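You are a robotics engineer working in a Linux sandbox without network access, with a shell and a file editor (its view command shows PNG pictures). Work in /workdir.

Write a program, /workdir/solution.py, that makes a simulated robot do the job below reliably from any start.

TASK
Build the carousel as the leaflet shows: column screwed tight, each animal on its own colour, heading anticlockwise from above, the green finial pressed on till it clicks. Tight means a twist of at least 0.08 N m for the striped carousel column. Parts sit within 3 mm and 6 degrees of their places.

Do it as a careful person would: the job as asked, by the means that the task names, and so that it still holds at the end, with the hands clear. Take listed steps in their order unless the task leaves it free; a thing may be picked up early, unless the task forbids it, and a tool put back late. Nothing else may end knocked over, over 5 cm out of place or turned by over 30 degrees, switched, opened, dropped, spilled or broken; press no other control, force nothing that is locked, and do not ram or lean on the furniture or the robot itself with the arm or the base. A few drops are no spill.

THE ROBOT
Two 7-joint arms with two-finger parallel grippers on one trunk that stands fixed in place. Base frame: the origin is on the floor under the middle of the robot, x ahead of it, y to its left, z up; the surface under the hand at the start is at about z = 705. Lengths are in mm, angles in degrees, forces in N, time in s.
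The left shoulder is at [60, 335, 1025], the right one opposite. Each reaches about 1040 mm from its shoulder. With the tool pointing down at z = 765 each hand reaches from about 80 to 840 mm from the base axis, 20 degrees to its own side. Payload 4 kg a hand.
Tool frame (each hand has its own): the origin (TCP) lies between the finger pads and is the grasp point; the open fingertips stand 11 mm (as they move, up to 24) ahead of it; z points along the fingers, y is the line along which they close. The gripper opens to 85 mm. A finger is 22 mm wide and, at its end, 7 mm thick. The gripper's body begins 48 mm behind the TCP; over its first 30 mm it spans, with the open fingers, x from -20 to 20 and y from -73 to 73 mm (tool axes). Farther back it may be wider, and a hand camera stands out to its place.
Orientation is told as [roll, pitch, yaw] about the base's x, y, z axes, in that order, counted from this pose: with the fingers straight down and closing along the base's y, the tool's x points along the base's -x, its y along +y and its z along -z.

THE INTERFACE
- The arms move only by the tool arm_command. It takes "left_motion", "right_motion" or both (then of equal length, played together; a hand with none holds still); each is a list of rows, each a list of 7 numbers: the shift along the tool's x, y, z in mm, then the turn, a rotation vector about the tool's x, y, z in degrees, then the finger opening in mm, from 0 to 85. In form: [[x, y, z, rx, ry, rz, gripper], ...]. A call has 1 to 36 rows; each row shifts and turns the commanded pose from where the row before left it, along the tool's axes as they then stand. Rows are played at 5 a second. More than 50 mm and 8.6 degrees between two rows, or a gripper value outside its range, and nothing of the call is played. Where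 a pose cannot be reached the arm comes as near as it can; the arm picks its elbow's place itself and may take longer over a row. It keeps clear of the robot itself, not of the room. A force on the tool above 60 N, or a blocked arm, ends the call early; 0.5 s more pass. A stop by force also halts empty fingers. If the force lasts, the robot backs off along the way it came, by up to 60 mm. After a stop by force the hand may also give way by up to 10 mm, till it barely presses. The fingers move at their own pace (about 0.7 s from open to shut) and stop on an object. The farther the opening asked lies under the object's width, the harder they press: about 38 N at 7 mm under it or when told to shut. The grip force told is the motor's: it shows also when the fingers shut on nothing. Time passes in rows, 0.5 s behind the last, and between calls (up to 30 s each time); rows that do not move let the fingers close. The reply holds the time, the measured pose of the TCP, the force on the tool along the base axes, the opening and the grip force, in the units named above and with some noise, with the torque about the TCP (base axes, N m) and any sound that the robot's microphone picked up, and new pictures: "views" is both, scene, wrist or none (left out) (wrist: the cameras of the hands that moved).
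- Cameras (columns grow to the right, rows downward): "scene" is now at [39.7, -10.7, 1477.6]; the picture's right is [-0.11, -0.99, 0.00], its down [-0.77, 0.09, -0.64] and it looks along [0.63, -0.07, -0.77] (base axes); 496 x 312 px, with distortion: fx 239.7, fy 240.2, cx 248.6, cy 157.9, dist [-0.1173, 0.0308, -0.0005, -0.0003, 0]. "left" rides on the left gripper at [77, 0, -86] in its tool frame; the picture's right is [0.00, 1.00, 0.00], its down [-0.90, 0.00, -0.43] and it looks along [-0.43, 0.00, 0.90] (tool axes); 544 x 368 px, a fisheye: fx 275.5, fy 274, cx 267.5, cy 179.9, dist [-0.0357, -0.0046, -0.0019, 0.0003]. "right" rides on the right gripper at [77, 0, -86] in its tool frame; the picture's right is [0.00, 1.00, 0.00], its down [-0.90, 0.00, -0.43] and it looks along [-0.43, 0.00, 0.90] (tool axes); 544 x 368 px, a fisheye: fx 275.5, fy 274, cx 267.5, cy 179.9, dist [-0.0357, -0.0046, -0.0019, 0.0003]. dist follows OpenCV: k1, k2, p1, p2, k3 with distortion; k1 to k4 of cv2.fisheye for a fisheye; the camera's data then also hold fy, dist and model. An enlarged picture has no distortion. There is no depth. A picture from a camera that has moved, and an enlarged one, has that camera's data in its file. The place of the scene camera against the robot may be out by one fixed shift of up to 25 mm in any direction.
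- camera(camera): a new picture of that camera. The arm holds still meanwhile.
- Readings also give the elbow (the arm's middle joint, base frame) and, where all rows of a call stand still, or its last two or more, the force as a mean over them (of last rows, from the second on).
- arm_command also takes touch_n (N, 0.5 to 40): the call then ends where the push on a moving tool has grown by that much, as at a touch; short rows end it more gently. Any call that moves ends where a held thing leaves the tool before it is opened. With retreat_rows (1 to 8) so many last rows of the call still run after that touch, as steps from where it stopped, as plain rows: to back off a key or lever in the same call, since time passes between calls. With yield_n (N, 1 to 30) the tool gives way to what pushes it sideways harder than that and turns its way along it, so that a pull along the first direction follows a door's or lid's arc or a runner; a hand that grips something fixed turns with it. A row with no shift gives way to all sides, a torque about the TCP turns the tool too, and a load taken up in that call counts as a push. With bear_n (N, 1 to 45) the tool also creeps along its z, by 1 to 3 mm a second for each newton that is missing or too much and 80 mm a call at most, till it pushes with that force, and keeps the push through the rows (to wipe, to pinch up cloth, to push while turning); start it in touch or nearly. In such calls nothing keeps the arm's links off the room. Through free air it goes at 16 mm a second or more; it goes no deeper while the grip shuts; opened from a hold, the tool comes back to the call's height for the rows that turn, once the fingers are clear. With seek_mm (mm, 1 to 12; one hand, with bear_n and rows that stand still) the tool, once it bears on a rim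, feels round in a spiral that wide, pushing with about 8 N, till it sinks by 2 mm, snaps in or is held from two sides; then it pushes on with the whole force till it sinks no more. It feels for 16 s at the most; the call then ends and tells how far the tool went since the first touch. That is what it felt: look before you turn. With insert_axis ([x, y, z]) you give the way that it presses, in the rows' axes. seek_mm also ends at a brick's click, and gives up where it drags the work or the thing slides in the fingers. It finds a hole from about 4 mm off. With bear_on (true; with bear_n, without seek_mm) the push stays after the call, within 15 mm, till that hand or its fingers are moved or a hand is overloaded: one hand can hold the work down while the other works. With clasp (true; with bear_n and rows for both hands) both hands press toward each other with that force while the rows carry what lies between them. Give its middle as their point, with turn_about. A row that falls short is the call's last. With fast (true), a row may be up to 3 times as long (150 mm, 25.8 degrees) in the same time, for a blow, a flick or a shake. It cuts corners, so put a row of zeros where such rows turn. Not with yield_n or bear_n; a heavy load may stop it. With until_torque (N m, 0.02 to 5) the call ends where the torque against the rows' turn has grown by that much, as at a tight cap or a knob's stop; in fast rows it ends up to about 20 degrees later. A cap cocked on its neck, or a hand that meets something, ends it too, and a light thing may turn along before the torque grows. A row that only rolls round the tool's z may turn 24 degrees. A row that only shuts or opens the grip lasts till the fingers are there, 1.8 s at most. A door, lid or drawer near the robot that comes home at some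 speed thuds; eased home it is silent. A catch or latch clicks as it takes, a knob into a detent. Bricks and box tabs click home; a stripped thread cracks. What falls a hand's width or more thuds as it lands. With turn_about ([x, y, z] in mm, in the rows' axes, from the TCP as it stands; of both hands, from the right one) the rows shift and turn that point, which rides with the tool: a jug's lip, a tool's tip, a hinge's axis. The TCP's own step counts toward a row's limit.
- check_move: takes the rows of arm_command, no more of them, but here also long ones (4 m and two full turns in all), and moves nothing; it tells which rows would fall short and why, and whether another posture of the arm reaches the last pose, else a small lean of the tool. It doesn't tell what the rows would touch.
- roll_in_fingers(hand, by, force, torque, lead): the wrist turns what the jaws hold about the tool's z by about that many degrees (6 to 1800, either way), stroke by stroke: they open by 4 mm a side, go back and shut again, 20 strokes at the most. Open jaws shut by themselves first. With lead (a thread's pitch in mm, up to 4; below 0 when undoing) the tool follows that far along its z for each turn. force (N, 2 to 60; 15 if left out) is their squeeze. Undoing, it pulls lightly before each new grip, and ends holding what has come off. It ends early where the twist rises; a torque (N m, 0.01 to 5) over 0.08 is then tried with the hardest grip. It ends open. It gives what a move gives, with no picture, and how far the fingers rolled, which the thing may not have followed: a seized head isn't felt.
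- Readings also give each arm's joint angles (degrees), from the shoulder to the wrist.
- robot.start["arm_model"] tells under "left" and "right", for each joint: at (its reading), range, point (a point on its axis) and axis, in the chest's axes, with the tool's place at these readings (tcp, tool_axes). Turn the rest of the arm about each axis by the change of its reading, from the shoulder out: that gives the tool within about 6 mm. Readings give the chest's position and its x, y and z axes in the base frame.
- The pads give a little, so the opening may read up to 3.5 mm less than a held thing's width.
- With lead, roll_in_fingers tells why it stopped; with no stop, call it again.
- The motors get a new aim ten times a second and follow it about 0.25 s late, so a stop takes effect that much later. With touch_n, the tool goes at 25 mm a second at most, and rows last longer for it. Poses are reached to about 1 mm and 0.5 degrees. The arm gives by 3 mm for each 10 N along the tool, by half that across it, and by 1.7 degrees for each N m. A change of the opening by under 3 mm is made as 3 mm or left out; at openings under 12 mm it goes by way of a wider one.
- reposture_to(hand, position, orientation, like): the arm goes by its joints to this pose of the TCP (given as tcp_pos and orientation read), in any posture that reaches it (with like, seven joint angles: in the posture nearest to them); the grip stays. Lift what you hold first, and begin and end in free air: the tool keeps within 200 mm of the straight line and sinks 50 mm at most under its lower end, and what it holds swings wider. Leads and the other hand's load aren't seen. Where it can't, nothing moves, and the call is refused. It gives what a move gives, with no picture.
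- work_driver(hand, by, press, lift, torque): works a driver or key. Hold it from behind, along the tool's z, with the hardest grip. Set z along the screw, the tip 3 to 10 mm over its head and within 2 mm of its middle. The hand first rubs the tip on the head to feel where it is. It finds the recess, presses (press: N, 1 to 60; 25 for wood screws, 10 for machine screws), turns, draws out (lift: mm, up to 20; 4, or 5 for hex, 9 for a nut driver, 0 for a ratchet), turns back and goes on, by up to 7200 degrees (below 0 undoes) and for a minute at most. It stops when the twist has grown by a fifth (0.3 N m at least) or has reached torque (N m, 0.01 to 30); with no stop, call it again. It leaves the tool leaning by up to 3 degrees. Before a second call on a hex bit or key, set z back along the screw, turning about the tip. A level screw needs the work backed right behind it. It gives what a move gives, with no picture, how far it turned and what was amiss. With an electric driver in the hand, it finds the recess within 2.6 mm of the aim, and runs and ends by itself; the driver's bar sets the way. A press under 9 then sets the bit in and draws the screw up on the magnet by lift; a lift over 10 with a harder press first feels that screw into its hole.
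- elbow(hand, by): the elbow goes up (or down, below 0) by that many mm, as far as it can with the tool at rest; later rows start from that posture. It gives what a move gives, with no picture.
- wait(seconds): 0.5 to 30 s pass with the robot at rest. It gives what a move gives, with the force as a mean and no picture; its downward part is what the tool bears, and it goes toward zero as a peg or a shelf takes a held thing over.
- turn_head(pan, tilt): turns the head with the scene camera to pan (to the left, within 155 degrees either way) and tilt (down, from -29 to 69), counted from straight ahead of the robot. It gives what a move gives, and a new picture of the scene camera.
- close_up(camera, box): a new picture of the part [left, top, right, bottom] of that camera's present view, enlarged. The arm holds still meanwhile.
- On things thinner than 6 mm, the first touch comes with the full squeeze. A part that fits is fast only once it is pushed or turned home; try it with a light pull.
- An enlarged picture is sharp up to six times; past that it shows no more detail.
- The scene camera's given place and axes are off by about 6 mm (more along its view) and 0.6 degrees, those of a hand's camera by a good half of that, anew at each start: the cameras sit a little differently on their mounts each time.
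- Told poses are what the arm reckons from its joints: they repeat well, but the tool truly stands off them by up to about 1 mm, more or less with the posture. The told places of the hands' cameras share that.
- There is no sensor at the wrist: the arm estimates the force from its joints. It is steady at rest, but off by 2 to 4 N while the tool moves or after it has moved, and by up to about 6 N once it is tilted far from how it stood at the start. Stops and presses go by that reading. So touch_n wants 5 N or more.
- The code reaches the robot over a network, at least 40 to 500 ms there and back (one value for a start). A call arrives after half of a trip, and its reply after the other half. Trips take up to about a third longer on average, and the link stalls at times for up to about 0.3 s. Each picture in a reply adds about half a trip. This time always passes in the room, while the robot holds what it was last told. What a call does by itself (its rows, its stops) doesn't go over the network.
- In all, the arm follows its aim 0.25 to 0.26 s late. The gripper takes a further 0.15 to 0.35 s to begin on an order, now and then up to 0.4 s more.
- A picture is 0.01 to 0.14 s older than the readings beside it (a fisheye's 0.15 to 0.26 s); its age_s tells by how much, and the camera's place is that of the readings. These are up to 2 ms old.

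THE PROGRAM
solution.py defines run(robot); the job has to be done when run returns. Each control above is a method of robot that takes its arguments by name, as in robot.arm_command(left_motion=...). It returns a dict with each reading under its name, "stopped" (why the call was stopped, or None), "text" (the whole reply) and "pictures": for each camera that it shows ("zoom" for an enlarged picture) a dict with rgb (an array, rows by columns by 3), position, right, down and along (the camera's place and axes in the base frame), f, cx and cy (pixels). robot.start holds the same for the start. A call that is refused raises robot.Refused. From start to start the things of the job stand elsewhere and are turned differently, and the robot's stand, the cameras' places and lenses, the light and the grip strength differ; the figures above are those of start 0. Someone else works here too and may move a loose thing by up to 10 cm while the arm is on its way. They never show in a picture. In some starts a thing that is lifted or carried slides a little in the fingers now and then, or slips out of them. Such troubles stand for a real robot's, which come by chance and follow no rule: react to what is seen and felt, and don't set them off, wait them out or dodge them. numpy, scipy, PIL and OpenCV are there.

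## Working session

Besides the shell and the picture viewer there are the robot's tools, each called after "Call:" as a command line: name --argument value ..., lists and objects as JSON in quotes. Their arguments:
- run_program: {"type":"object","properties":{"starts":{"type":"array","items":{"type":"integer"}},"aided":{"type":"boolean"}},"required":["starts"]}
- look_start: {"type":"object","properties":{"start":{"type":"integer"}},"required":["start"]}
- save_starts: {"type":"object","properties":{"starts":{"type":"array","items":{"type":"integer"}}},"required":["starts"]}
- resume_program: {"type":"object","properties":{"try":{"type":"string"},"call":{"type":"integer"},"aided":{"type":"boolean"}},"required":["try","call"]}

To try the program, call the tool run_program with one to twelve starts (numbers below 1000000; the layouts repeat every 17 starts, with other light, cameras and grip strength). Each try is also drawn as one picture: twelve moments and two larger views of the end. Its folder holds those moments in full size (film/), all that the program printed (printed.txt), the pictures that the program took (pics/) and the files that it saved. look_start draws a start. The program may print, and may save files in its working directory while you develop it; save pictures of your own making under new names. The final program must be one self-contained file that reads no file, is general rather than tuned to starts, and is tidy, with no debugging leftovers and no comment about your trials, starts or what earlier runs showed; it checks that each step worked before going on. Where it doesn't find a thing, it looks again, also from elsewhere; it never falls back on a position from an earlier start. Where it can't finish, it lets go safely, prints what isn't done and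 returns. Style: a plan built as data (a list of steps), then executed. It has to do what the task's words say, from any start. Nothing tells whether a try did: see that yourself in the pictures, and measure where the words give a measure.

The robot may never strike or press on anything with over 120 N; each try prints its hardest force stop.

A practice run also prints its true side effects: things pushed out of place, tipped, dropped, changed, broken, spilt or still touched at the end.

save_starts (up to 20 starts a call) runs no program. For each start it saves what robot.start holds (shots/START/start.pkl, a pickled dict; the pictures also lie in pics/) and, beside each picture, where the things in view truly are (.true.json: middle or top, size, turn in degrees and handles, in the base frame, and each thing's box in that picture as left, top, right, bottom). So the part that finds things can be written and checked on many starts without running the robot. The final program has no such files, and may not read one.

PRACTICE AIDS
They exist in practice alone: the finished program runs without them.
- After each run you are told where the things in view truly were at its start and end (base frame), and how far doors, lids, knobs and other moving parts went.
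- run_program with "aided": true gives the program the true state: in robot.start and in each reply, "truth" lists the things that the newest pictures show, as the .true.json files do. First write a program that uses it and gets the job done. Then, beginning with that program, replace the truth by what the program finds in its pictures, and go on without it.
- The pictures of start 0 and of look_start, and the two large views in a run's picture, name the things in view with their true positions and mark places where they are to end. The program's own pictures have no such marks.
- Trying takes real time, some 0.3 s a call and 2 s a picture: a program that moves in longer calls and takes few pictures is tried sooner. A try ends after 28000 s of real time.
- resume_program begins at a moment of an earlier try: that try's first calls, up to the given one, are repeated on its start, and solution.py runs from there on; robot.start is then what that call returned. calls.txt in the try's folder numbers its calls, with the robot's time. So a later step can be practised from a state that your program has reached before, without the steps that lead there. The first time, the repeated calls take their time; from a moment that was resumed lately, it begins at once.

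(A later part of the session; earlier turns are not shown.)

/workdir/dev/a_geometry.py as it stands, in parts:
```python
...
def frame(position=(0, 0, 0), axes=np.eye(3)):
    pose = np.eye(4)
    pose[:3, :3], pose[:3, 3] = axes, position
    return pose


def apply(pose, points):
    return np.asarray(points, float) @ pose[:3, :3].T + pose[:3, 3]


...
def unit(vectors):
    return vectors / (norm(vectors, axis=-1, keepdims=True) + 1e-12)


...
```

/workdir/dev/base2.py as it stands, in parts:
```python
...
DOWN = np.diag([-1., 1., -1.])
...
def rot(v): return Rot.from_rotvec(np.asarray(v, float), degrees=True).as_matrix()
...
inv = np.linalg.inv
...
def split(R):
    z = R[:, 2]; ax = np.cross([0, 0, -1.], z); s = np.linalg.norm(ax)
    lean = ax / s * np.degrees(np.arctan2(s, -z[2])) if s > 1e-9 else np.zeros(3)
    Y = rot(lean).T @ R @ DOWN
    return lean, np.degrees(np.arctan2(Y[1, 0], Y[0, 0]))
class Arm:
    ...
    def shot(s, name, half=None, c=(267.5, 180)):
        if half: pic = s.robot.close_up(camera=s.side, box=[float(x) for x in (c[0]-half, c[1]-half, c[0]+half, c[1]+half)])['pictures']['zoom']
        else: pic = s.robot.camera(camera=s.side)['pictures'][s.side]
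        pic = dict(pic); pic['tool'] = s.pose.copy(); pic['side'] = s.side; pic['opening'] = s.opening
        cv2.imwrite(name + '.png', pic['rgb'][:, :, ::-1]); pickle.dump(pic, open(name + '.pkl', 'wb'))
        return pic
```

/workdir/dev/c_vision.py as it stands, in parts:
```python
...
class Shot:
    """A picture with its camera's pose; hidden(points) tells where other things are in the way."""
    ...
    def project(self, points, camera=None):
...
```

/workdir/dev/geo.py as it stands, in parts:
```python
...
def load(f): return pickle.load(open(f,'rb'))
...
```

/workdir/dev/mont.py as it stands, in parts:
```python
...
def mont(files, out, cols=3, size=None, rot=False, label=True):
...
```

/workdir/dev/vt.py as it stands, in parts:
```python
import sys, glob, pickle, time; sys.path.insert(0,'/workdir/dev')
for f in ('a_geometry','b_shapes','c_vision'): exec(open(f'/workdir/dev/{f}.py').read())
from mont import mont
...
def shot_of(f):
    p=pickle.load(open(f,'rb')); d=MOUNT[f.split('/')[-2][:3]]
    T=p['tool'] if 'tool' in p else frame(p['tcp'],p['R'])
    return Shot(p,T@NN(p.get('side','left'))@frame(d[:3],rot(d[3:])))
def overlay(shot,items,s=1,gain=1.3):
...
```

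```bash
cd /workdir && cat solution.py | tail -40; cat dev/mont.py dev/geo.py; ls runs/005_start10 runs/006_start4; python3 -c "
import json
d=json.load(open('shots/0/pics/000_scene.true.json')) if False else None
"; ls shots/0 shots/0/pics
```

```text
        if gap is not None: s.gap = gap
        r = s.play(s.rows(s.aim, T, s.gap, s.joints[6], step, turn) + [[0] * 6 + [s.gap]] * still, **kw)
        e, a = s.pose[:3, 3] - T[:3, 3], rotvec(s.pose[:3, :3] @ T[:3, :3].T)
        ok = not r['stopped'] and np.linalg.norm(e) < 3 and np.linalg.norm(a) < 1.5
        s.aim = T.copy() if ok else s.pose.copy()
        if not quiet: print(s.side, 'move', T[:3, 3], 'err', e, a, 'F', s.force, 'M', s.torque, 'open', s.opening, 'q', s.joints, r['stopped'], '' if ok else 'SHORT', s.notes())
        return ok
    def notes(s):
        keys = ('left_', 'right_', 'clock', 'chest', 'head pan', 'left joints allow', 'right joints allow')
        return [l for l in s.last['text'].split('\n') if not l.startswith(keys)]
    def grip(s, gap):
        s.gap = gap; s.play([[0] * 6 + [gap]]); print(s.side, 'grip', gap, s.opening, s.last[s.side + '_grip_force'], 'F', s.force, s.notes())
    def view(s, P, dist, R):
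        return s.move(frame(np.array(P, float) - R @ (CAM + LOOK * dist), R), still=2)
    def shot(s, name, half=None, c=(267.5, 180)):
        if half: pic = s.robot.close_up(camera=s.side, box=[float(x) for x in (c[0]-half, c[1]-half, c[0]+half, c[1]+half)])['pictures']['zoom']
        else: pic = s.robot.camera(camera=s.side)['pictures'][s.side]
        pic = dict(pic); pic['tool'] = s.pose.copy(); pic['side'] = s.side; pic['opening'] = s.opening
        cv2.imwrite(name + '.png', pic['rgb'][:, :, ::-1]); pickle.dump(pic, open(name + '.pkl', 'wb'))
        return pic
def run(robot):
    L, R = Arm(robot, 'left'), Arm(robot, 'right')
    L.move(frame([400, 450, 1000], ypr(60)))
    P = [771, -484, 725]
    for k, (d, yaw, pitch) in enumerate([(270, -15, -5), (340, -15, -15), (270, -80, -10), (270, -140, 25), (270, -190, 25), (340, -190, 30), (270, -240, 25), (270, -300, -10)]):
        R.view(P, d, ypr(yaw, pitch)); R.shot(f'Rcan{k}', 90 * 270 / d)
    R.move(frame([600, -400, 950], ypr(-20)))
    for k, (yaw, pitch) in enumerate([(-20, 0), (-100, 0), (-180, 20)]):
        R.view([731, -154, 741], 270, ypr(yaw, pitch)); R.shot(f'Rfoot{k}', 90)
    R.view([731, -154, 765], 200, ypr(-30, -15)); R.shot(f'Rstud0', 45)
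    R.view([662, -337, 775], 220, ypr(-90, 0)); R.shot(f'pole3', 55)
    R.view([712, -336, 775], 220, ypr(-150, 20)); R.shot(f'pole4', 55)
    R.move(frame([600, -400, 950], ypr(-20)))
    for nm, P, half, d, y0 in [('duck', [651, -426, 731], 45, 230, -3), ('rabbit', [656, -528, 733], 45, 230, 12)]:
        for j, (yaw, pitch) in enumerate([(y0, 10), (-30, -30), (30, -30), (y0, -50)]):
            R.view(P, d + 30 * (j == 0), ypr(yaw, pitch)); R.shot(f'{nm}{j}', half)
        R.move(frame([600, -450, 950], ypr(-20)))
    R.view([771, -484, 735], 350, ypr(-10, -45)); R.shot('canside', 65)
    R.view([662, -337, 765], 260, ypr(-30, -45)); R.shot('pole0', 65)
    R.view([731, -154, 765], 250, ypr(-10, -50)); R.shot('Rstud1', 45)
import sys, cv2, numpy as np, glob
def mont(files, out, cols=3, size=None, rot=False, label=True):
    ims=[]
    for f in files:
        im=cv2.imread(f) if isinstance(f,str) else f
        if rot: im=im[::-1,::-1].copy()
        if size: 
            s=size/max(im.shape[:2]); im=cv2.resize(im,None,fx=s,fy=s,interpolation=cv2.INTER_AREA if s<1 else cv2.INTER_CUBIC)
        if label and isinstance(f,str): cv2.putText(im,f.split('/')[-1],(4,14),0,0.5,(0,255,255),1)
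        ims.append(im)
    H=max(i.shape[0] for i in ims); W=max(i.shape[1] for i in ims)
    rows=(len(ims)+cols-1)//cols
    M=np.zeros((rows*H,cols*W,3),np.uint8)
    for k,i in enumerate(ims):
        M[k//cols*H:k//cols*H+i.shape[0],k%cols*W:k%cols*W+i.shape[1]]=i
    cv2.imwrite(out,M)
if __name__=='__main__':
    a=sys.argv[1:]
    mont(a[4:],a[0],int(a[1]),int(a[2]) or None,int(a[3]))
import sys, glob; sys.path.insert(0,'dev')
from base2 import *
from scipy.optimize import least_squares
from scipy import ndimage as ni
from mont import mont
def N(side): return frame([76.7,0,-86.9 if side=='left' else -85.5],np.array([[0,1,0],[-.9028,0,-.43],[-.43,0,.9028]]).T)
def load(f): return pickle.load(open(f,'rb'))
def cam(p,d): return p['tool']@N(p['side'])@frame(d[:3],rot(d[3:6]))
def proj(p,d,P):
    C=cam(p,d); Q=(np.asarray(P,float)-C[:3,3])@C[:3,:3]
    return np.stack([p['cx']+p['f']*Q[...,0]/Q[...,2],p['cy']+p['f']*Q[...,1]/Q[...,2]],-1)
def rect(p,d,O,ex,ey,xr,yr,s=10,step=5,gain=1.0):
    X,Y=np.meshgrid(np.arange(xr[0],xr[1],1/s),np.arange(yr[1],yr[0],-1/s))
    U=proj(p,d,np.array(O)+X[...,None]*np.array(ex)+Y[...,None]*np.array(ey)).astype(np.float32)
    im=cv2.remap(p['rgb'][:,:,::-1].copy(),U[...,0],U[...,1],cv2.INTER_CUBIC)
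    im=np.clip(im*gain,0,255).astype(np.uint8); ov=im.copy()
    for x in range(int(np.ceil(xr[0]/step))*step,int(xr[1]),step):
        c=int(round((x-xr[0])*s)); cv2.line(ov,(c,0),(c,ov.shape[0]),(255,255,255),1)
        if x%(2*step)==0: cv2.putText(im,str(x),(c+2,im.shape[0]-4),0,.4,(0,255,255),1)
    for y in range(int(np.ceil(yr[0]/step))*step,int(yr[1]),step):
        c=int(round((yr[1]-y)*s)); cv2.line(ov,(0,c),(ov.shape[1],c),(255,255,255),1)
        if y%(2*step)==0: cv2.putText(im,str(y),(2,c-2),0,.4,(0,255,255),1)
    return cv2.addWeighted(im,.75,ov,.25,0)
dL=np.array([-3.41,0.75,3.5,-0.03,0.04,-0.4])
dR=np.zeros(6)
dR=np.array([-2.55,1.76,1.55,.07,.15,-.43])
runs/005_start10:
Lplat0.pkl
Lplat0.png
Lplat1.pkl
Lplat1.png
Lplat2.pkl
Lplat2.png
Lplat3.pkl
Lplat3.png
Lplat4.pkl
Lplat4.png
Lplat5.pkl
Lplat5.png
Lplat6.pkl
Lplat6.png
Lplat7.pkl
Lplat7.png
calls.txt
column0.pkl
column0.png
column1.pkl
column1.png
column2.pkl
column2.png
column3.pkl
column3.png
dog0.pkl
dog0.png
dog1.pkl
dog1.png
dog2.pkl
dog2.png
dog3.pkl
dog3.png
film
film.png
finial0.pkl
finial0.png
finial1.pkl
finial1.png
finial2.pkl
finial2.png
finial3.pkl
finial3.png
fish0.pkl
fish0.png
fish1.pkl
fish1.png
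fish2.pkl
fish2.png
fish3.pkl
fish3.png
foot0.pkl
foot0.png
foot1.pkl
foot1.png
grip0_0.pkl
grip0_0.png
grip0_26.pkl
grip0_26.png
grip0_58.pkl
grip0_58.png
grip0_85.pkl
grip0_85.png
grip180_0.pkl
grip180_0.png
grip180_26.pkl
grip180_26.png
grip180_58.pkl
grip180_58.png
grip180_85.pkl
grip180_85.png
grip90_0.pkl
grip90_0.png
grip90_26.pkl
grip90_26.png
grip90_58.pkl
grip90_58.png
grip90_85.pkl
grip90_85.png
own0.pkl
own0.png
own26.pkl
own26.png
own58.pkl
own58.png
own85.pkl
own85.png
pics
platside.pkl
platside.png
printed.txt
ring0.pkl
ring0.png
solution.py

runs/006_start4:
Rcan0.pkl
Rcan0.png
Rcan1.pkl
Rcan1.png
Rcan2.pkl
Rcan2.png
Rcan3.pkl
Rcan3.png
Rcan4.pkl
Rcan4.png
Rcan5.pkl
Rcan5.png
Rcan6.pkl
Rcan6.png
Rcan7.pkl
Rcan7.png
Rfoot0.pkl
Rfoot0.png
Rfoot1.pkl
Rfoot1.png
Rfoot2.pkl
Rfoot2.png
Rstud0.pkl
Rstud0.png
Rstud1.pkl
Rstud1.png
calls.txt
canside.pkl
canside.png
duck0.pkl
duck0.png
duck1.pkl
duck1.png
duck2.pkl
duck2.png
duck3.pkl
duck3.png
film
film.png
pics
pole0.pkl
pole0.png
pole3.pkl
pole3.png
pole4.pkl
pole4.png
printed.txt
rabbit0.pkl
rabbit0.png
rabbit1.pkl
rabbit1.png
rabbit2.pkl
rabbit2.png
rabbit3.pkl
rabbit3.png
solution.py
shots/0:
pics
start.pkl

shots/0/pics:
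000_left.json
000_left.png
000_left.true.json
000_right.json
000_right.png
000_right.true.json
000_scene.json
000_scene.png
000_scene.true.json
```

View /workdir/start0/pics/000_scene.png

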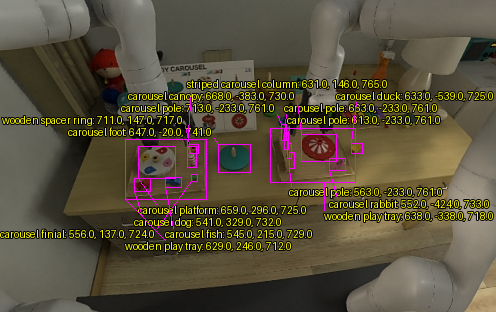

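```bash
cd /workdir && python3 -c "
import json
d=json.load(open('shots/0/pics/000_scene.true.json'))
print(type(d))
for t in (d if isinstance(d,list) else d['things']): print(t)
"
python3 - <<'E'
import json,glob
for s in range(17):
    T={}
    for c in ('scene','left','right'):
        d=json.load(open(f'/workdir/shots/{s}/pics/000_{c}.true.json'))
        for t in (d if isinstance(d,list) else d['things']):
            k=t['name'].split()[-1]
            T.setdefault(k,set()).add(tuple(round(v) for v in t.get('middle',t.get('top',[0,0,0]))))
    print(s,{k:sorted(v) for k,v in T.items() if k in('foot','ring','platform','column','canopy','duck','rabbit','dog','fish','finial')})
E
```

```text
<class 'dict'>
{'name': 'carousel foot', 'centre': [647.0, -20.0, 741.0], 'size': [132.0, 132.0, 72.0], 'yaw': 43.0, 'tilt': 0, 'foot_top_z': [705.0, 777.0], 'box': [218, 144, 250, 172]}
{'name': 'wooden spacer ring', 'centre': [711.0, 147.0, 717.0], 'size': [40.0, 40.0, 12.0], 'yaw': -89.0, 'tilt': 0, 'foot_top_z': [711.0, 723.0], 'box': [189, 144, 198, 153]}
{'name': 'carousel platform', 'centre': [659.0, 296.0, 725.0], 'size': [150.0, 150.0, 28.0], 'yaw': -69.0, 'tilt': 0, 'foot_top_z': [711.0, 739.0], 'box': [138, 146, 175, 178]}
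{'name': 'carousel pole', 'centre': [563.0, -233.0, 761.0], 'size': [8.0, 8.0, 100.0], 'yaw': -90.0, 'tilt': 0, 'foot_top_z': [711.0, 811.0], 'box': [289, 152, 294, 168]}
{'name': 'carousel pole', 'centre': [613.0, -233.0, 761.0], 'size': [8.0, 8.0, 100.0], 'yaw': -90.0, 'tilt': 0, 'foot_top_z': [711.0, 811.0], 'box': [287, 143, 291, 158]}
{'name': 'carousel pole', 'centre': [663.0, -233.0, 761.0], 'size': [8.0, 8.0, 100.0], 'yaw': -90.0, 'tilt': 0, 'foot_top_z': [711.0, 811.0], 'box': [284, 133, 288, 149]}
{'name': 'carousel pole', 'centre': [713.0, -233.0, 761.0], 'size': [8.0, 8.0, 100.0], 'yaw': -90.0, 'tilt': 0, 'foot_top_z': [711.0, 811.0], 'box': [281, 124, 286, 140]}
{'name': 'carousel dog', 'centre': [541.0, 329.0, 732.0], 'size': [58.0, 20.0, 42.0], 'yaw': -81.0, 'tilt': 0, 'foot_top_z': [711.0, 753.0], 'box': [134, 178, 150, 191]}
{'name': 'carousel duck', 'centre': [633.0, -539.0, 725.0], 'size': [58.0, 20.0, 40.0], 'yaw': 119.0, 'tilt': 0, 'foot_top_z': [705.0, 744.0], 'box': [351, 143, 362, 153]}
{'name': 'carousel fish', 'centre': [545.0, 215.0, 729.0], 'size': [56.0, 20.0, 36.0], 'yaw': -101.0, 'tilt': 0, 'foot_top_z': [711.0, 747.0], 'box': [165, 177, 181, 187]}
{'name': 'carousel rabbit', 'centre': [552.0, -424.0, 733.0], 'size': [56.0, 20.0, 45.0], 'yaw': -80.0, 'tilt': 0, 'foot_top_z': [711.0, 756.0], 'box': [329, 158, 345, 170]}
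{'name': 'carousel canopy', 'centre': [668.0, -383.0, 730.0], 'size': [148.0, 148.0, 38.0], 'yaw': -80.0, 'tilt': 0, 'foot_top_z': [711.0, 749.0], 'box': [301, 134, 336, 161]}
{'name': 'striped carousel column', 'centre': [631.0, 146.0, 765.0], 'size': [26.0, 26.0, 109.0], 'yaw': -89.0, 'tilt': 0, 'foot_top_z': [711.0, 820.0], 'box': [187, 146, 196, 167]}
{'name': 'carousel finial', 'centre': [556.0, 137.0, 724.0], 'size': [23.0, 23.0, 27.0], 'yaw': -89.0, 'tilt': 0, 'foot_top_z': [711.0, 738.0], 'box': [191, 174, 197, 181]}
{'name': 'wooden play tray', 'centre': [638.0, -338.0, 718.0], 'size': [300.0, 260.0, 26.0], 'yaw': -90.0, 'tilt': 0, 'foot_top_z': [705.0, 731.0], 'box': [270, 128, 355, 182]}
{'name': 'wooden play tray', 'centre': [629.0, 246.0, 712.0], 'size': [300.0, 260.0, 14.0], 'yaw': -89.0, 'tilt': 0, 'foot_top_z': [705.0, 719.0], 'box': [125, 139, 206, 199]}
0 {'foot': [(0, 0, 0)], 'ring': [(0, 0, 0)], 'platform': [(0, 0, 0)], 'dog': [(0, 0, 0)], 'duck': [(0, 0, 0)], 'fish': [(0, 0, 0)], 'rabbit': [(0, 0, 0)], 'canopy': [(0, 0, 0)], 'column': [(0, 0, 0)], 'finial': [(0, 0, 0)]}
1 {'foot': [(0, 0, 0)], 'ring': [(0, 0, 0)], 'platform': [(0, 0, 0)], 'dog': [(0, 0, 0)], 'duck': [(0, 0, 0)], 'fish': [(0, 0, 0)], 'rabbit': [(0, 0, 0)], 'canopy': [(0, 0, 0)], 'column': [(0, 0, 0)], 'finial': [(0, 0, 0)]}
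2 {'foot': [(0, 0, 0)], 'ring': [(0, 0, 0)], 'platform': [(0, 0, 0)], 'dog': [(0, 0, 0)], 'duck': [(0, 0, 0)], 'fish': [(0, 0, 0)], 'rabbit': [(0, 0, 0)], 'canopy': [(0, 0, 0)], 'column': [(0, 0, 0)], 'finial': [(0, 0, 0)]}
3 {'foot': [(0, 0, 0)], 'ring': [(0, 0, 0)], 'platform': [(0, 0, 0)], 'dog': [(0, 0, 0)], 'duck': [(0, 0, 0)], 'fish': [(0, 0, 0)], 'rabbit': [(0, 0, 0)], 'canopy': [(0, 0, 0)], 'column': [(0, 0, 0)], 'finial': [(0, 0, 0)]}
4 {'foot': [(0, 0, 0)], 'ring': [(0, 0, 0)], 'platform': [(0, 0, 0)], 'dog': [(0, 0, 0)], 'duck': [(0, 0, 0)], 'fish': [(0, 0, 0)], 'rabbit': [(0, 0, 0)], 'canopy': [(0, 0, 0)], 'column': [(0, 0, 0)], 'finial': [(0, 0, 0)]}
5 {'foot': [(0, 0, 0)], 'ring': [(0, 0, 0)], 'platform': [(0, 0, 0)], 'dog': [(0, 0, 0)], 'duck': [(0, 0, 0)], 'fish': [(0, 0, 0)], 'rabbit': [(0, 0, 0)], 'canopy': [(0, 0, 0)], 'column': [(0, 0, 0)], 'finial': [(0, 0, 0)]}
6 {'foot': [(0, 0, 0)], 'ring': [(0, 0, 0)], 'platform': [(0, 0, 0)], 'dog': [(0, 0, 0)], 'duck': [(0, 0, 0)], 'fish': [(0, 0, 0)], 'rabbit': [(0, 0, 0)], 'canopy': [(0, 0, 0)], 'column': [(0, 0, 0)], 'finial': [(0, 0, 0)]}
7 {'foot': [(0, 0, 0)], 'ring': [(0, 0, 0)], 'platform': [(0, 0, 0)], 'dog': [(0, 0, 0)], 'duck': [(0, 0, 0)], 'fish': [(0, 0, 0)], 'rabbit': [(0, 0, 0)], 'canopy': [(0, 0, 0)], 'column': [(0, 0, 0)], 'finial': [(0, 0, 0)]}
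8 {'foot': [(0, 0, 0)], 'ring': [(0, 0, 0)], 'platform': [(0, 0, 0)], 'dog': [(0, 0, 0)], 'duck': [(0, 0, 0)], 'fish': [(0, 0, 0)], 'rabbit': [(0, 0, 0)], 'canopy': [(0, 0, 0)], 'column': [(0, 0, 0)], 'finial': [(0, 0, 0)]}
9 {'foot': [(0, 0, 0)], 'ring': [(0, 0, 0)], 'platform': [(0, 0, 0)], 'dog': [(0, 0, 0)], 'duck': [(0, 0, 0)], 'fish': [(0, 0, 0)], 'rabbit': [(0, 0, 0)], 'canopy': [(0, 0, 0)], 'column': [(0, 0, 0)], 'finial': [(0, 0, 0)]}
10 {'foot': [(0, 0, 0)], 'ring': [(0, 0, 0)], 'platform': [(0, 0, 0)], 'dog': [(0, 0, 0)], 'duck': [(0, 0, 0)], 'fish': [(0, 0, 0)], 'rabbit': [(0, 0, 0)], 'canopy': [(0, 0, 0)], 'column': [(0, 0, 0)], 'finial': [(0, 0, 0)]}
11 {'foot': [(0, 0, 0)], 'ring': [(0, 0, 0)], 'platform': [(0, 0, 0)], 'dog': [(0, 0, 0)], 'duck': [(0, 0, 0)], 'fish': [(0, 0, 0)], 'rabbit': [(0, 0, 0)], 'canopy': [(0, 0, 0)], 'column': [(0, 0, 0)], 'finial': [(0, 0, 0)]}
12 {'foot': [(0, 0, 0)], 'ring': [(0, 0, 0)], 'platform': [(0, 0, 0)], 'dog': [(0, 0, 0)], 'duck': [(0, 0, 0)], 'fish': [(0, 0, 0)], 'rabbit': [(0, 0, 0)], 'canopy': [(0, 0, 0)], 'column': [(0, 0, 0)], 'finial': [(0, 0, 0)]}
13 {'foot': [(0, 0, 0)], 'ring': [(0, 0, 0)], 'platform': [(0, 0, 0)], 'dog': [(0, 0, 0)], 'duck': [(0, 0, 0)], 'fish': [(0, 0, 0)], 'rabbit': [(0, 0, 0)], 'canopy': [(0, 0, 0)], 'column': [(0, 0, 0)], 'finial': [(0, 0, 0)]}
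14 {'foot': [(0, 0, 0)], 'ring': [(0, 0, 0)], 'platform': [(0, 0, 0)], 'dog': [(0, 0, 0)], 'duck': [(0, 0, 0)], 'fish': [(0, 0, 0)], 'rabbit': [(0, 0, 0)], 'canopy': [(0, 0, 0)], 'column': [(0, 0, 0)], 'finial': [(0, 0, 0)]}
15 {'foot': [(0, 0, 0)], 'ring': [(0, 0, 0)], 'platform': [(0, 0, 0)], 'dog': [(0, 0, 0)], 'duck': [(0, 0, 0)], 'fish': [(0, 0, 0)], 'rabbit': [(0, 0, 0)], 'canopy': [(0, 0, 0)], 'column': [(0, 0, 0)], 'finial': [(0, 0, 0)]}
16 {'foot': [(0, 0, 0)], 'ring': [(0, 0, 0)], 'platform': [(0, 0, 0)], 'dog': [(0, 0, 0)], 'duck': [(0, 0, 0)], 'fish': [(0, 0, 0)], 'rabbit': [(0, 0, 0)], 'canopy': [(0, 0, 0)], 'column': [(0, 0, 0)], 'finial': [(0, 0, 0)]}
```

```bash
cd /workdir && cat > dev/truth.py <<'E'
import json
def truth(s):
    T={}
    for c in ('scene','left','right'):
        d=json.load(open(f'/workdir/shots/{s%17}/pics/000_{c}.true.json'))
        for t in d['things']:
            k=t['name'].split()[-1]
            e=(*t['centre'],t['yaw'],t['tilt'])
            if e not in T.setdefault(k,[]): T[k].append(e)
    return T
if __name__=='__main__':
  for s in range(17):
    T=truth(s)
    print(s,' '.join(f"{k[:4]}"+str([tuple(int(x) for x in (e if k in('duck','rabbit','tray') else e[:2])) for e in v]).replace(' ','').strip('[]') for k,v in T.items()))
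E
python3 dev/truth.py; ls pics start0/pics tmp | head -80
```

```text
0 foot(647,-20) ring(711,147) plat(659,296) pole(563,-233),(613,-233),(663,-233),(713,-233) dog(541,329) duck(633,-539,725,119,0) fish(545,215) rabb(552,-424,733,-80,0) cano(668,-383) colu(631,146) fini(556,137) tray(638,-338,718,-90,0),(629,246,712,-89,0)
1 foot(659,-62) ring(724,111) plat(683,264) pole(560,-245),(610,-245),(660,-245),(710,-245) dog(567,304) duck(530,-305,731,-149,0) fish(564,190) rabb(533,-393,734,-14,3) cano(665,-395) colu(644,116) fini(569,112) tray(650,215,712,-93,0),(635,-350,718,-90,0)
2 foot(541,-106) ring(652,69) plat(622,224) pole(490,-289),(540,-283),(589,-277),(639,-271) dog(509,273) duck(488,-379,731,92,0) fish(497,160) rabb(502,-479,733,-73,0) cano(612,-425) colu(573,79) fini(497,81) tray(577,-384,718,-83,0),(586,178,712,-97,0)
3 foot(671,55) ring(718,281) plat(654,426) pole(560,-145),(610,-145),(660,-145),(710,-145) dog(533,449) duck(547,-234,731,85,0) fish(547,336) rabb(536,-321,733,154,0) cano(661,-284) colu(638,274) fini(564,259) tray(635,-250,718,-90,0),(629,373,712,-85,0)
4 foot(731,-154) ring(806,37) plat(770,191) pole(662,-337),(712,-336),(762,-334),(812,-333) dog(656,236) duck(651,-426,731,87,0) fish(648,123) rabb(656,-528,733,-78,0) cano(771,-484) colu(726,45) fini(651,44) tray(740,-440,718,-88,0),(736,144,712,-95,0)
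5 foot(638,-105) ring(723,110),(835,-320) plat(687,264) pole(561,-291),(611,-292),(661,-293),(711,-294) dog(573,309) duck(630,-327,731,-166,0) fish(565,196) rabb(585,-565,731,-157,11) cano(663,-443) colu(643,118) fini(568,117) tray(634,-398,718,-91,0)
6 foot(613,-22) ring(762,149) plat(707,297) pole(611,-207),(661,-211),(711,-215),(760,-219) dog(588,326) duck(591,-295,731,80,0) fish(595,213) rabb(585,-396,733,-85,0) cano(704,-365) colu(682,146) fini(608,135) tray(679,246,712,-88,0),(677,-318,718,-95,0)
7 foot(707,-78) ring(806,92) plat(767,246) pole(639,-281),(689,-277),(738,-273),(788,-270) dog(652,288) duck(633,-371,731,89,0) fish(647,174) rabb(700,-578,727,119,0) cano(755,-423) colu(726,98) fini(651,95) tray(722,-380,718,-86,0)
8 foot(610,27) ring(693,236) plat(654,389) pole(560,-145),(610,-145),(660,-145),(710,-145) dog(539,432) duck(535,-355,731,41,0) fish(533,318) rabb(547,-445,715,148,90) cano(685,-294) colu(613,242) fini(538,239) tray(620,341,712,-94,0),(635,-250,718,-90,0)
9 foot(632,-57) ring(716,115) plat(674,268) pole(560,-245),(610,-245),(660,-245),(710,-245) dog(558,308) duck(547,-334,731,85,0) fish(555,194) rabb(549,-435,733,-80,0) cano(665,-395) colu(636,120) fini(560,116) tray(641,219,712,-93,0),(635,-350,718,-90,0)
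10 foot(654,-120) ring(801,100) plat(749,250) pole(660,-295),(710,-295),(760,-295),(810,-295) dog(631,282) duck(647,-384,731,85,0) fish(635,168) rabb(718,-583,727,11,0) cano(765,-445) colu(721,99) fini(646,90) tray(735,-400,718,-90,0),(720,199,712,-89,0)
11 foot(697,-19) ring(753,158) plat(711,311) pole(614,-172),(664,-174),(714,-176),(764,-179) dog(595,351) duck(585,-274,731,72,0) fish(592,237) rabb(669,-490,727,43,0) cano(709,-282) colu(673,162) fini(598,158) tray(678,262,712,-93,0),(684,-280,718,-93,0)
12 foot(598,-111) ring(695,58) plat(660,213) pole(560,-295),(610,-295),(660,-295),(710,-295) dog(546,258) duck(542,-335,731,-1,0) fish(538,144) rabb(535,-520,733,-105,0) cano(665,-445) colu(615,66) fini(540,65) tray(625,166,712,-96,0),(635,-400,718,-90,0)
13 foot(674,49) ring(770,215) plat(753,372) pole(605,-159),(655,-158),(705,-156),(755,-155) dog(646,431) duck(595,-249,731,87,0) fish(624,319) rabb(602,-377,733,100,0) cano(715,-306) colu(692,232) fini(617,241) tray(684,-262,718,-88,0),(713,330,712,-103,0)
14 foot(517,-122) ring(642,114),(785,-320) plat(591,264) pole(501,-290),(551,-291),(601,-293),(651,-294) dog(473,297) duck(515,-572,726,-73,9) fish(477,183) rabb(485,-480,733,-82,0) cano(602,-443) colu(562,114) fini(488,105) tray(573,-397,718,-92,0)
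15 foot(643,-58) ring(765,169) plat(708,317) pole(613,-208),(663,-212),(713,-216),(762,-220) dog(589,345) duck(593,-296,731,81,0) fish(597,231) rabb(618,-541,727,-19,0) cano(706,-366) colu(685,165) fini(611,154) tray(680,-319,718,-94,0),(680,265,712,-87,0)
16 foot(521,33) ring(655,247) plat(627,402) pole(497,-134),(547,-134),(597,-134),(647,-134) dog(515,452) duck(484,-223,731,85,0) fish(502,339) rabb(485,-324,733,-80,0) cano(620,-246) colu(576,258) fini(501,260) tray(590,357,712,-98,0),(572,-239,718,-90,0)
pics:

start0/pics:
000_left.json
000_left.png
000_right.json
000_right.png
000_scene.json
000_scene.png

tmp:
a.png
b.png
m.png
m2.png
m3.png
scenes0.png
scenes1.png
```

```bash
cd /workdir && python3 dev/mont.py tmp/m.png 4 480 0 runs/005_start10/grip0_26.png runs/005_start10/grip0_58.png runs/005_start10/grip90_26.png runs/005_start10/grip90_58.png runs/005_start10/grip180_0.png runs/005_start10/grip180_85.png runs/005_start10/own26.png runs/005_start10/own58.png; grep -n "grip" runs/005_start10/solution.py | tail -8
```

```text
63:    def grip(s, gap):
64:        s.gap = gap; s.play([[0] * 6 + [gap]]); print(s.side, 'grip', gap, s.opening, s.last[s.side + '_grip_force'], 'F', s.force, s.notes())
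97:    # the left gripper seen by the right camera
103:            L.grip(g); R.shot(f'grip{yaw}_{g}', 85)
```

View /workdir/tmp/m.png

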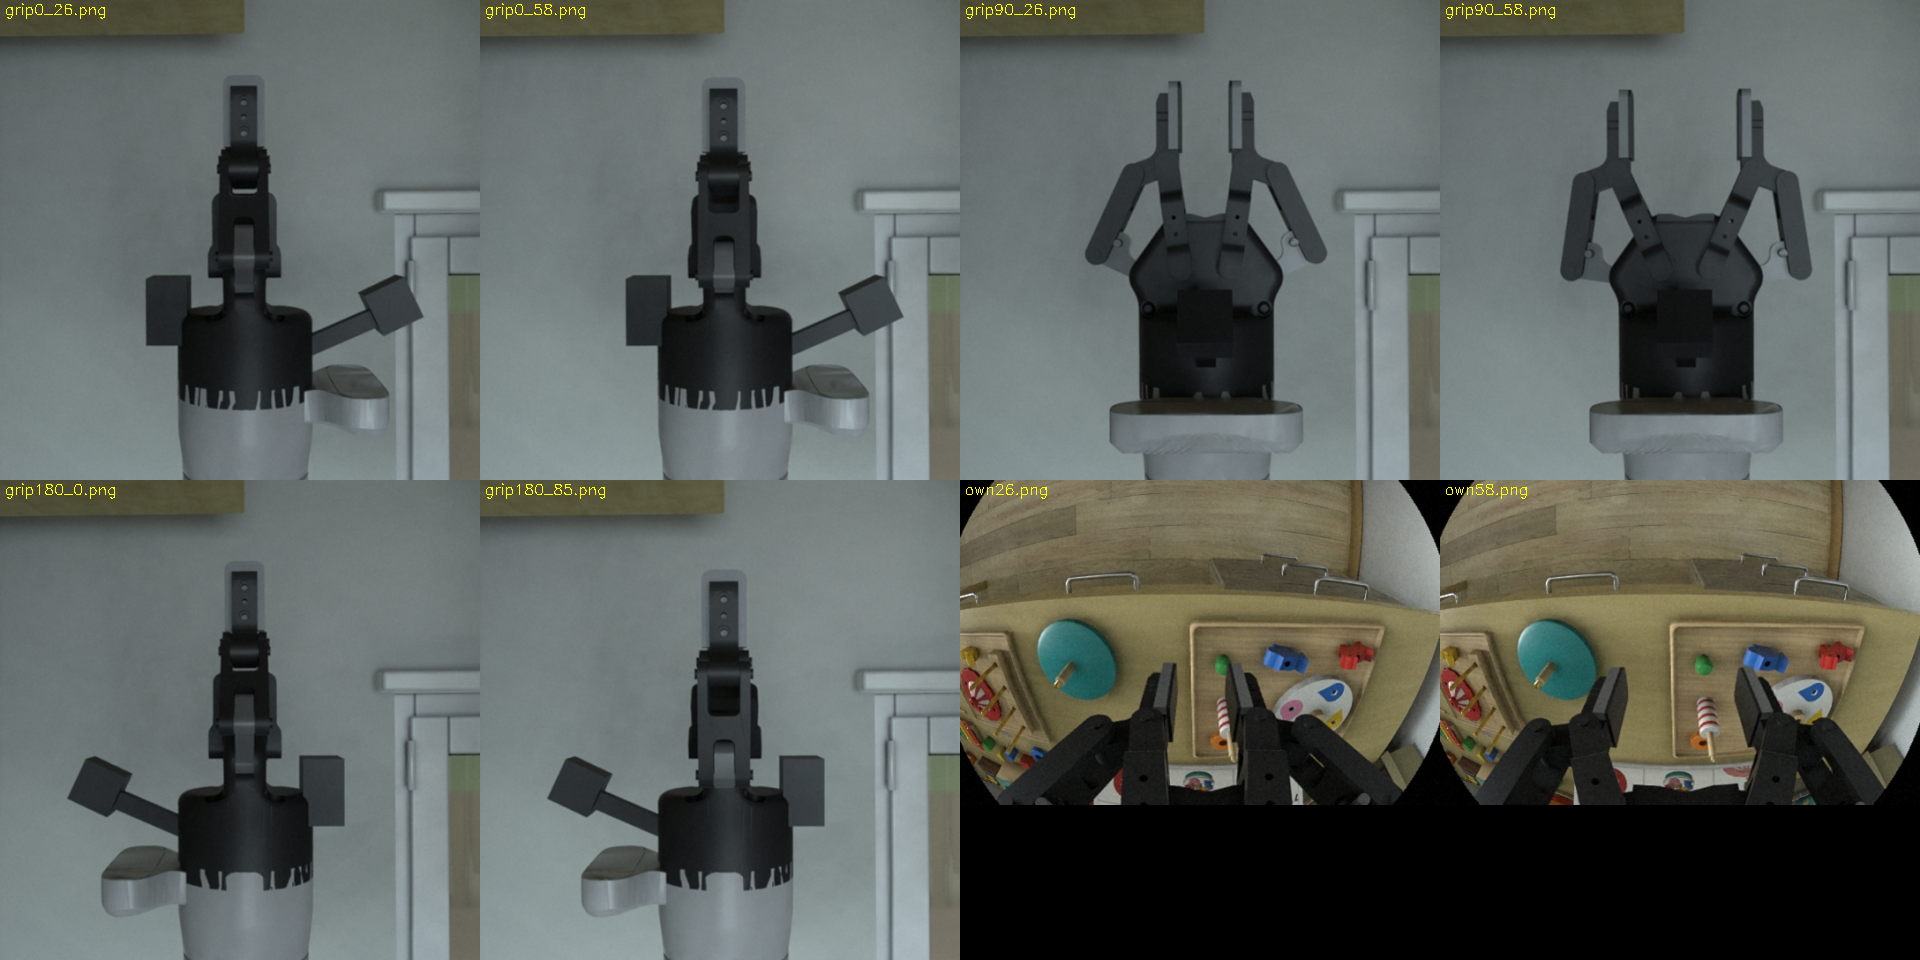

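```bash
cd /workdir && sed -n 95,110p runs/005_start10/solution.py; grep -n "left move" runs/005_start10/printed.txt | tail -5 | cut -c1-200
```

```text
    L.view([801, 100, 717], 250, ypr(-40, -35)); L.shot('ring0', 45)
    L.view([749, 250, 725], 330, ypr(0, -45)); L.shot('platside', 70)
    # the left gripper seen by the right camera
    L.move(frame([560, 60, 900], ypr(0)))
    for yaw in (0, 90, 180):
        L.move(frame([560, 60, 900], ypr(yaw)))
        if yaw == 0: R.move(frame([500, -300, 1000], ypr(90 - 360, 0))); R.view([560, 60, 960], 400, ypr(-90, 64.7) if 0 else ypr(90, -64.7))
        for g in (85, 58, 26, 0):
            L.grip(g); R.shot(f'grip{yaw}_{g}', 85)
            if yaw == 0: L.shot(f'own{g}')
64:left move [553.51 250.   829.73] err [-0.41 -1.7   0.67] [-0.21  0.2  -0.01] F [-1.2 -0.9 -0.3] M [ 0.31 -0.18  0.06] open 85.2 q [ 65.2  68.9  81.2 138.4  49.1 -61.4  91.8] None  []
65:left move [560.  60. 900.] err [ 0.4 -0.1  0.1] [0.5 0.1 0.5] F [0.  1.  0.7] M [ 0.04  0.01 -0.05] open 85.2 q [ 60.3  59.4  75.6  73.2 123.8 -86.6   7.3] None  []
66:left move [560.  60. 900.] err [ 0.  -1.5  0.9] [-0.3  0.3  0.1] F [-0.9  0.4  0.5] M [ 0.07 -0.07 -0.02] open 85.2 q [ 60.1  59.2  75.2  73.3 123.4 -86.8   7.9] None  []
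73:left move [560.  60. 900.] err [ 0.4 -1.4  0.1] [-0.2  0.2  0.4] F [ 0.6 -0.5  0.9] M [ 0.25  0.13 -0.04] open 0.0 q [ 61.6  65.8  87.3  73.4 113.8 -94.6 -78.3] None  []
78:left move [560.  60. 900.] err [ 0.  -0.4 -0.3] [-0.3  0.3  0.4] F [-0.1  0.3  0.7] M [ 0.05  0.05 -0.06] open 0.0 q [  61.5   70.4   95.2   73.4  107.4 -100.6 -166.1] None  []
```

```bash
cd /workdir && cat > dev/d_hand.py <<'E'
# ---------------------------------------------------------------------------------------------- hand

def fingertip(opening):
    """How far the fingertips stand ahead of the TCP: they swing forward as they close."""
    return 11 + 0.95 * (np.sqrt(57.1 ** 2 - (opening / 2 - 4.9) ** 2) - 43)


def bar(start, end, *half):
    """A box from one point to another: its pose and its half sizes."""
    start, end = np.array(start, float), np.array(end, float)
    along = unit(end - start)
    across = X if along[0] == 0 else np.cross(Y, along)
    return frame((start + end) / 2, np.stack([across, np.cross(along, across), along], 1)), [*half, norm(end - start) / 2]


class Hand:
    """The gripper with its camera and wrist at one opening, as boxes in the tool's frame."""

    def __init__(self, opening):
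        half, tip = opening / 2, fingertip(opening)
        links = [((half + 3.5, tip), (half + 3.5, tip - 38), 11, 3.5),
                 ((half + 10.5, tip - 6), (half + 10.5, tip - 42), 7.5, 4),
                 ((half + 1, tip - 47), (half + 29, tip - 48), 14, 7),
                 ((half + 23, tip - 47), (59 + opening / 9, -74 - opening / 6), 14, 7),
                 ((half + 7.7, tip - 47), (12.7, -80), 19, 6.5)]
        boxes = [bar((0, side * a[0], a[1]), (0, side * b[0], b[1]), *size) for a, b, *size in links for side in (1, -1)]
        boxes += [bar((0, 0, -49), (0, 0, -70), 14, 30), bar((0, 0, -70), (0, 0, -100), 14, 46),
                  bar((0, 0, -98), (0, 0, -350), 40, 40), bar((-43, 0, -82), (-43, 0, -122), 13, 15),
                  bar((75, 0, -82), (86, 0, -107), 14, 14), bar((36, 0, -118), (70, 0, -102), 7, 7),
                  bar((60, 0, -130), (60, 0, -172), 22, 52)]
        self.frames = np.array([inv(pose) for pose, _ in boxes])
        self.sizes = np.array([size for _, size in boxes])[:, None]

    def local(self, points):
        return points @ self.frames[:, :3, :3].transpose(0, 2, 1) + self.frames[:, None, :3, 3]

    def distance(self, points):
        over = abs(self.local(points)) - self.sizes
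        return (norm(np.maximum(over, 0), axis=2) + np.minimum(over.max(2), 0)).min(0)

    def hides(self, eye, points, margin=1.2):
        """Which points the fingers and the palm hide from an eye."""
        start = self.local(eye[None])[:12]
        way = self.local(points)[:12] - start + 1e-9
        ends = np.stack([(side * (self.sizes[:12] + margin) - start) / way for side in (1, -1)])
        return (np.maximum(ends.min(0).max(2), 0) < np.minimum(ends.max(0).min(2), 1)).any(0)


E
sed -i "s/('a_geometry','b_shapes','c_vision')/('a_geometry','b_shapes','c_vision','d_hand')/" dev/vt.py
cat > dev/t5.py <<'E'
from vt import *
def drawhand(im,shot,T,w,n=99,s=1):
    H=Hand(w)
    for F,sz in list(zip(H.frames,H.sizes[:,0]))[:n]:
        C=np.array(list(product((-1,1),repeat=3)))
        for a in C:
            for b in C:
                if abs(a-b).sum()==2 and tuple(a)<tuple(b):
                    P=shot.project(apply(T@inv(F),np.linspace(a*sz,b*sz,12)))
                    cv2.polylines(im,[np.round(((P+.5)*s-.5)*16).astype(np.int32)],False,(0,255,0),1,cv2.LINE_AA,4)
    return im
ims=[]
for yaw,w,e in [(0,26,[0,-1.5,.9]),(90,26,[.4,-1.4,.1]),(90,58,[.4,-1.4,.1]),(90,85,[.4,-1.4,.1])]:
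    p=pickle.load(open(f'runs/005_start10/grip{yaw}_{w}.pkl','rb'))
    s=Shot(p,frame(p['position'],np.array([p['right'],p['down'],p['along']]).T))
    T=frame(np.array([560,60,900])+e,rot(yaw*Z)@DOWN)
    ims.append(drawhand(overlay(s,[],gain=1.8),s,T,w))
for w in (26,58):
    s=shot_of(f'runs/005_start10/own{w}.pkl'); T=s.picture['tool']
    ims.append(drawhand(overlay(s,[],2,gain=2),s,T,w,12,2)[300:,272:816])
mont(ims,'tmp/m.png',3)
E
python3 dev/t5.py
```

```text
(no output)
```

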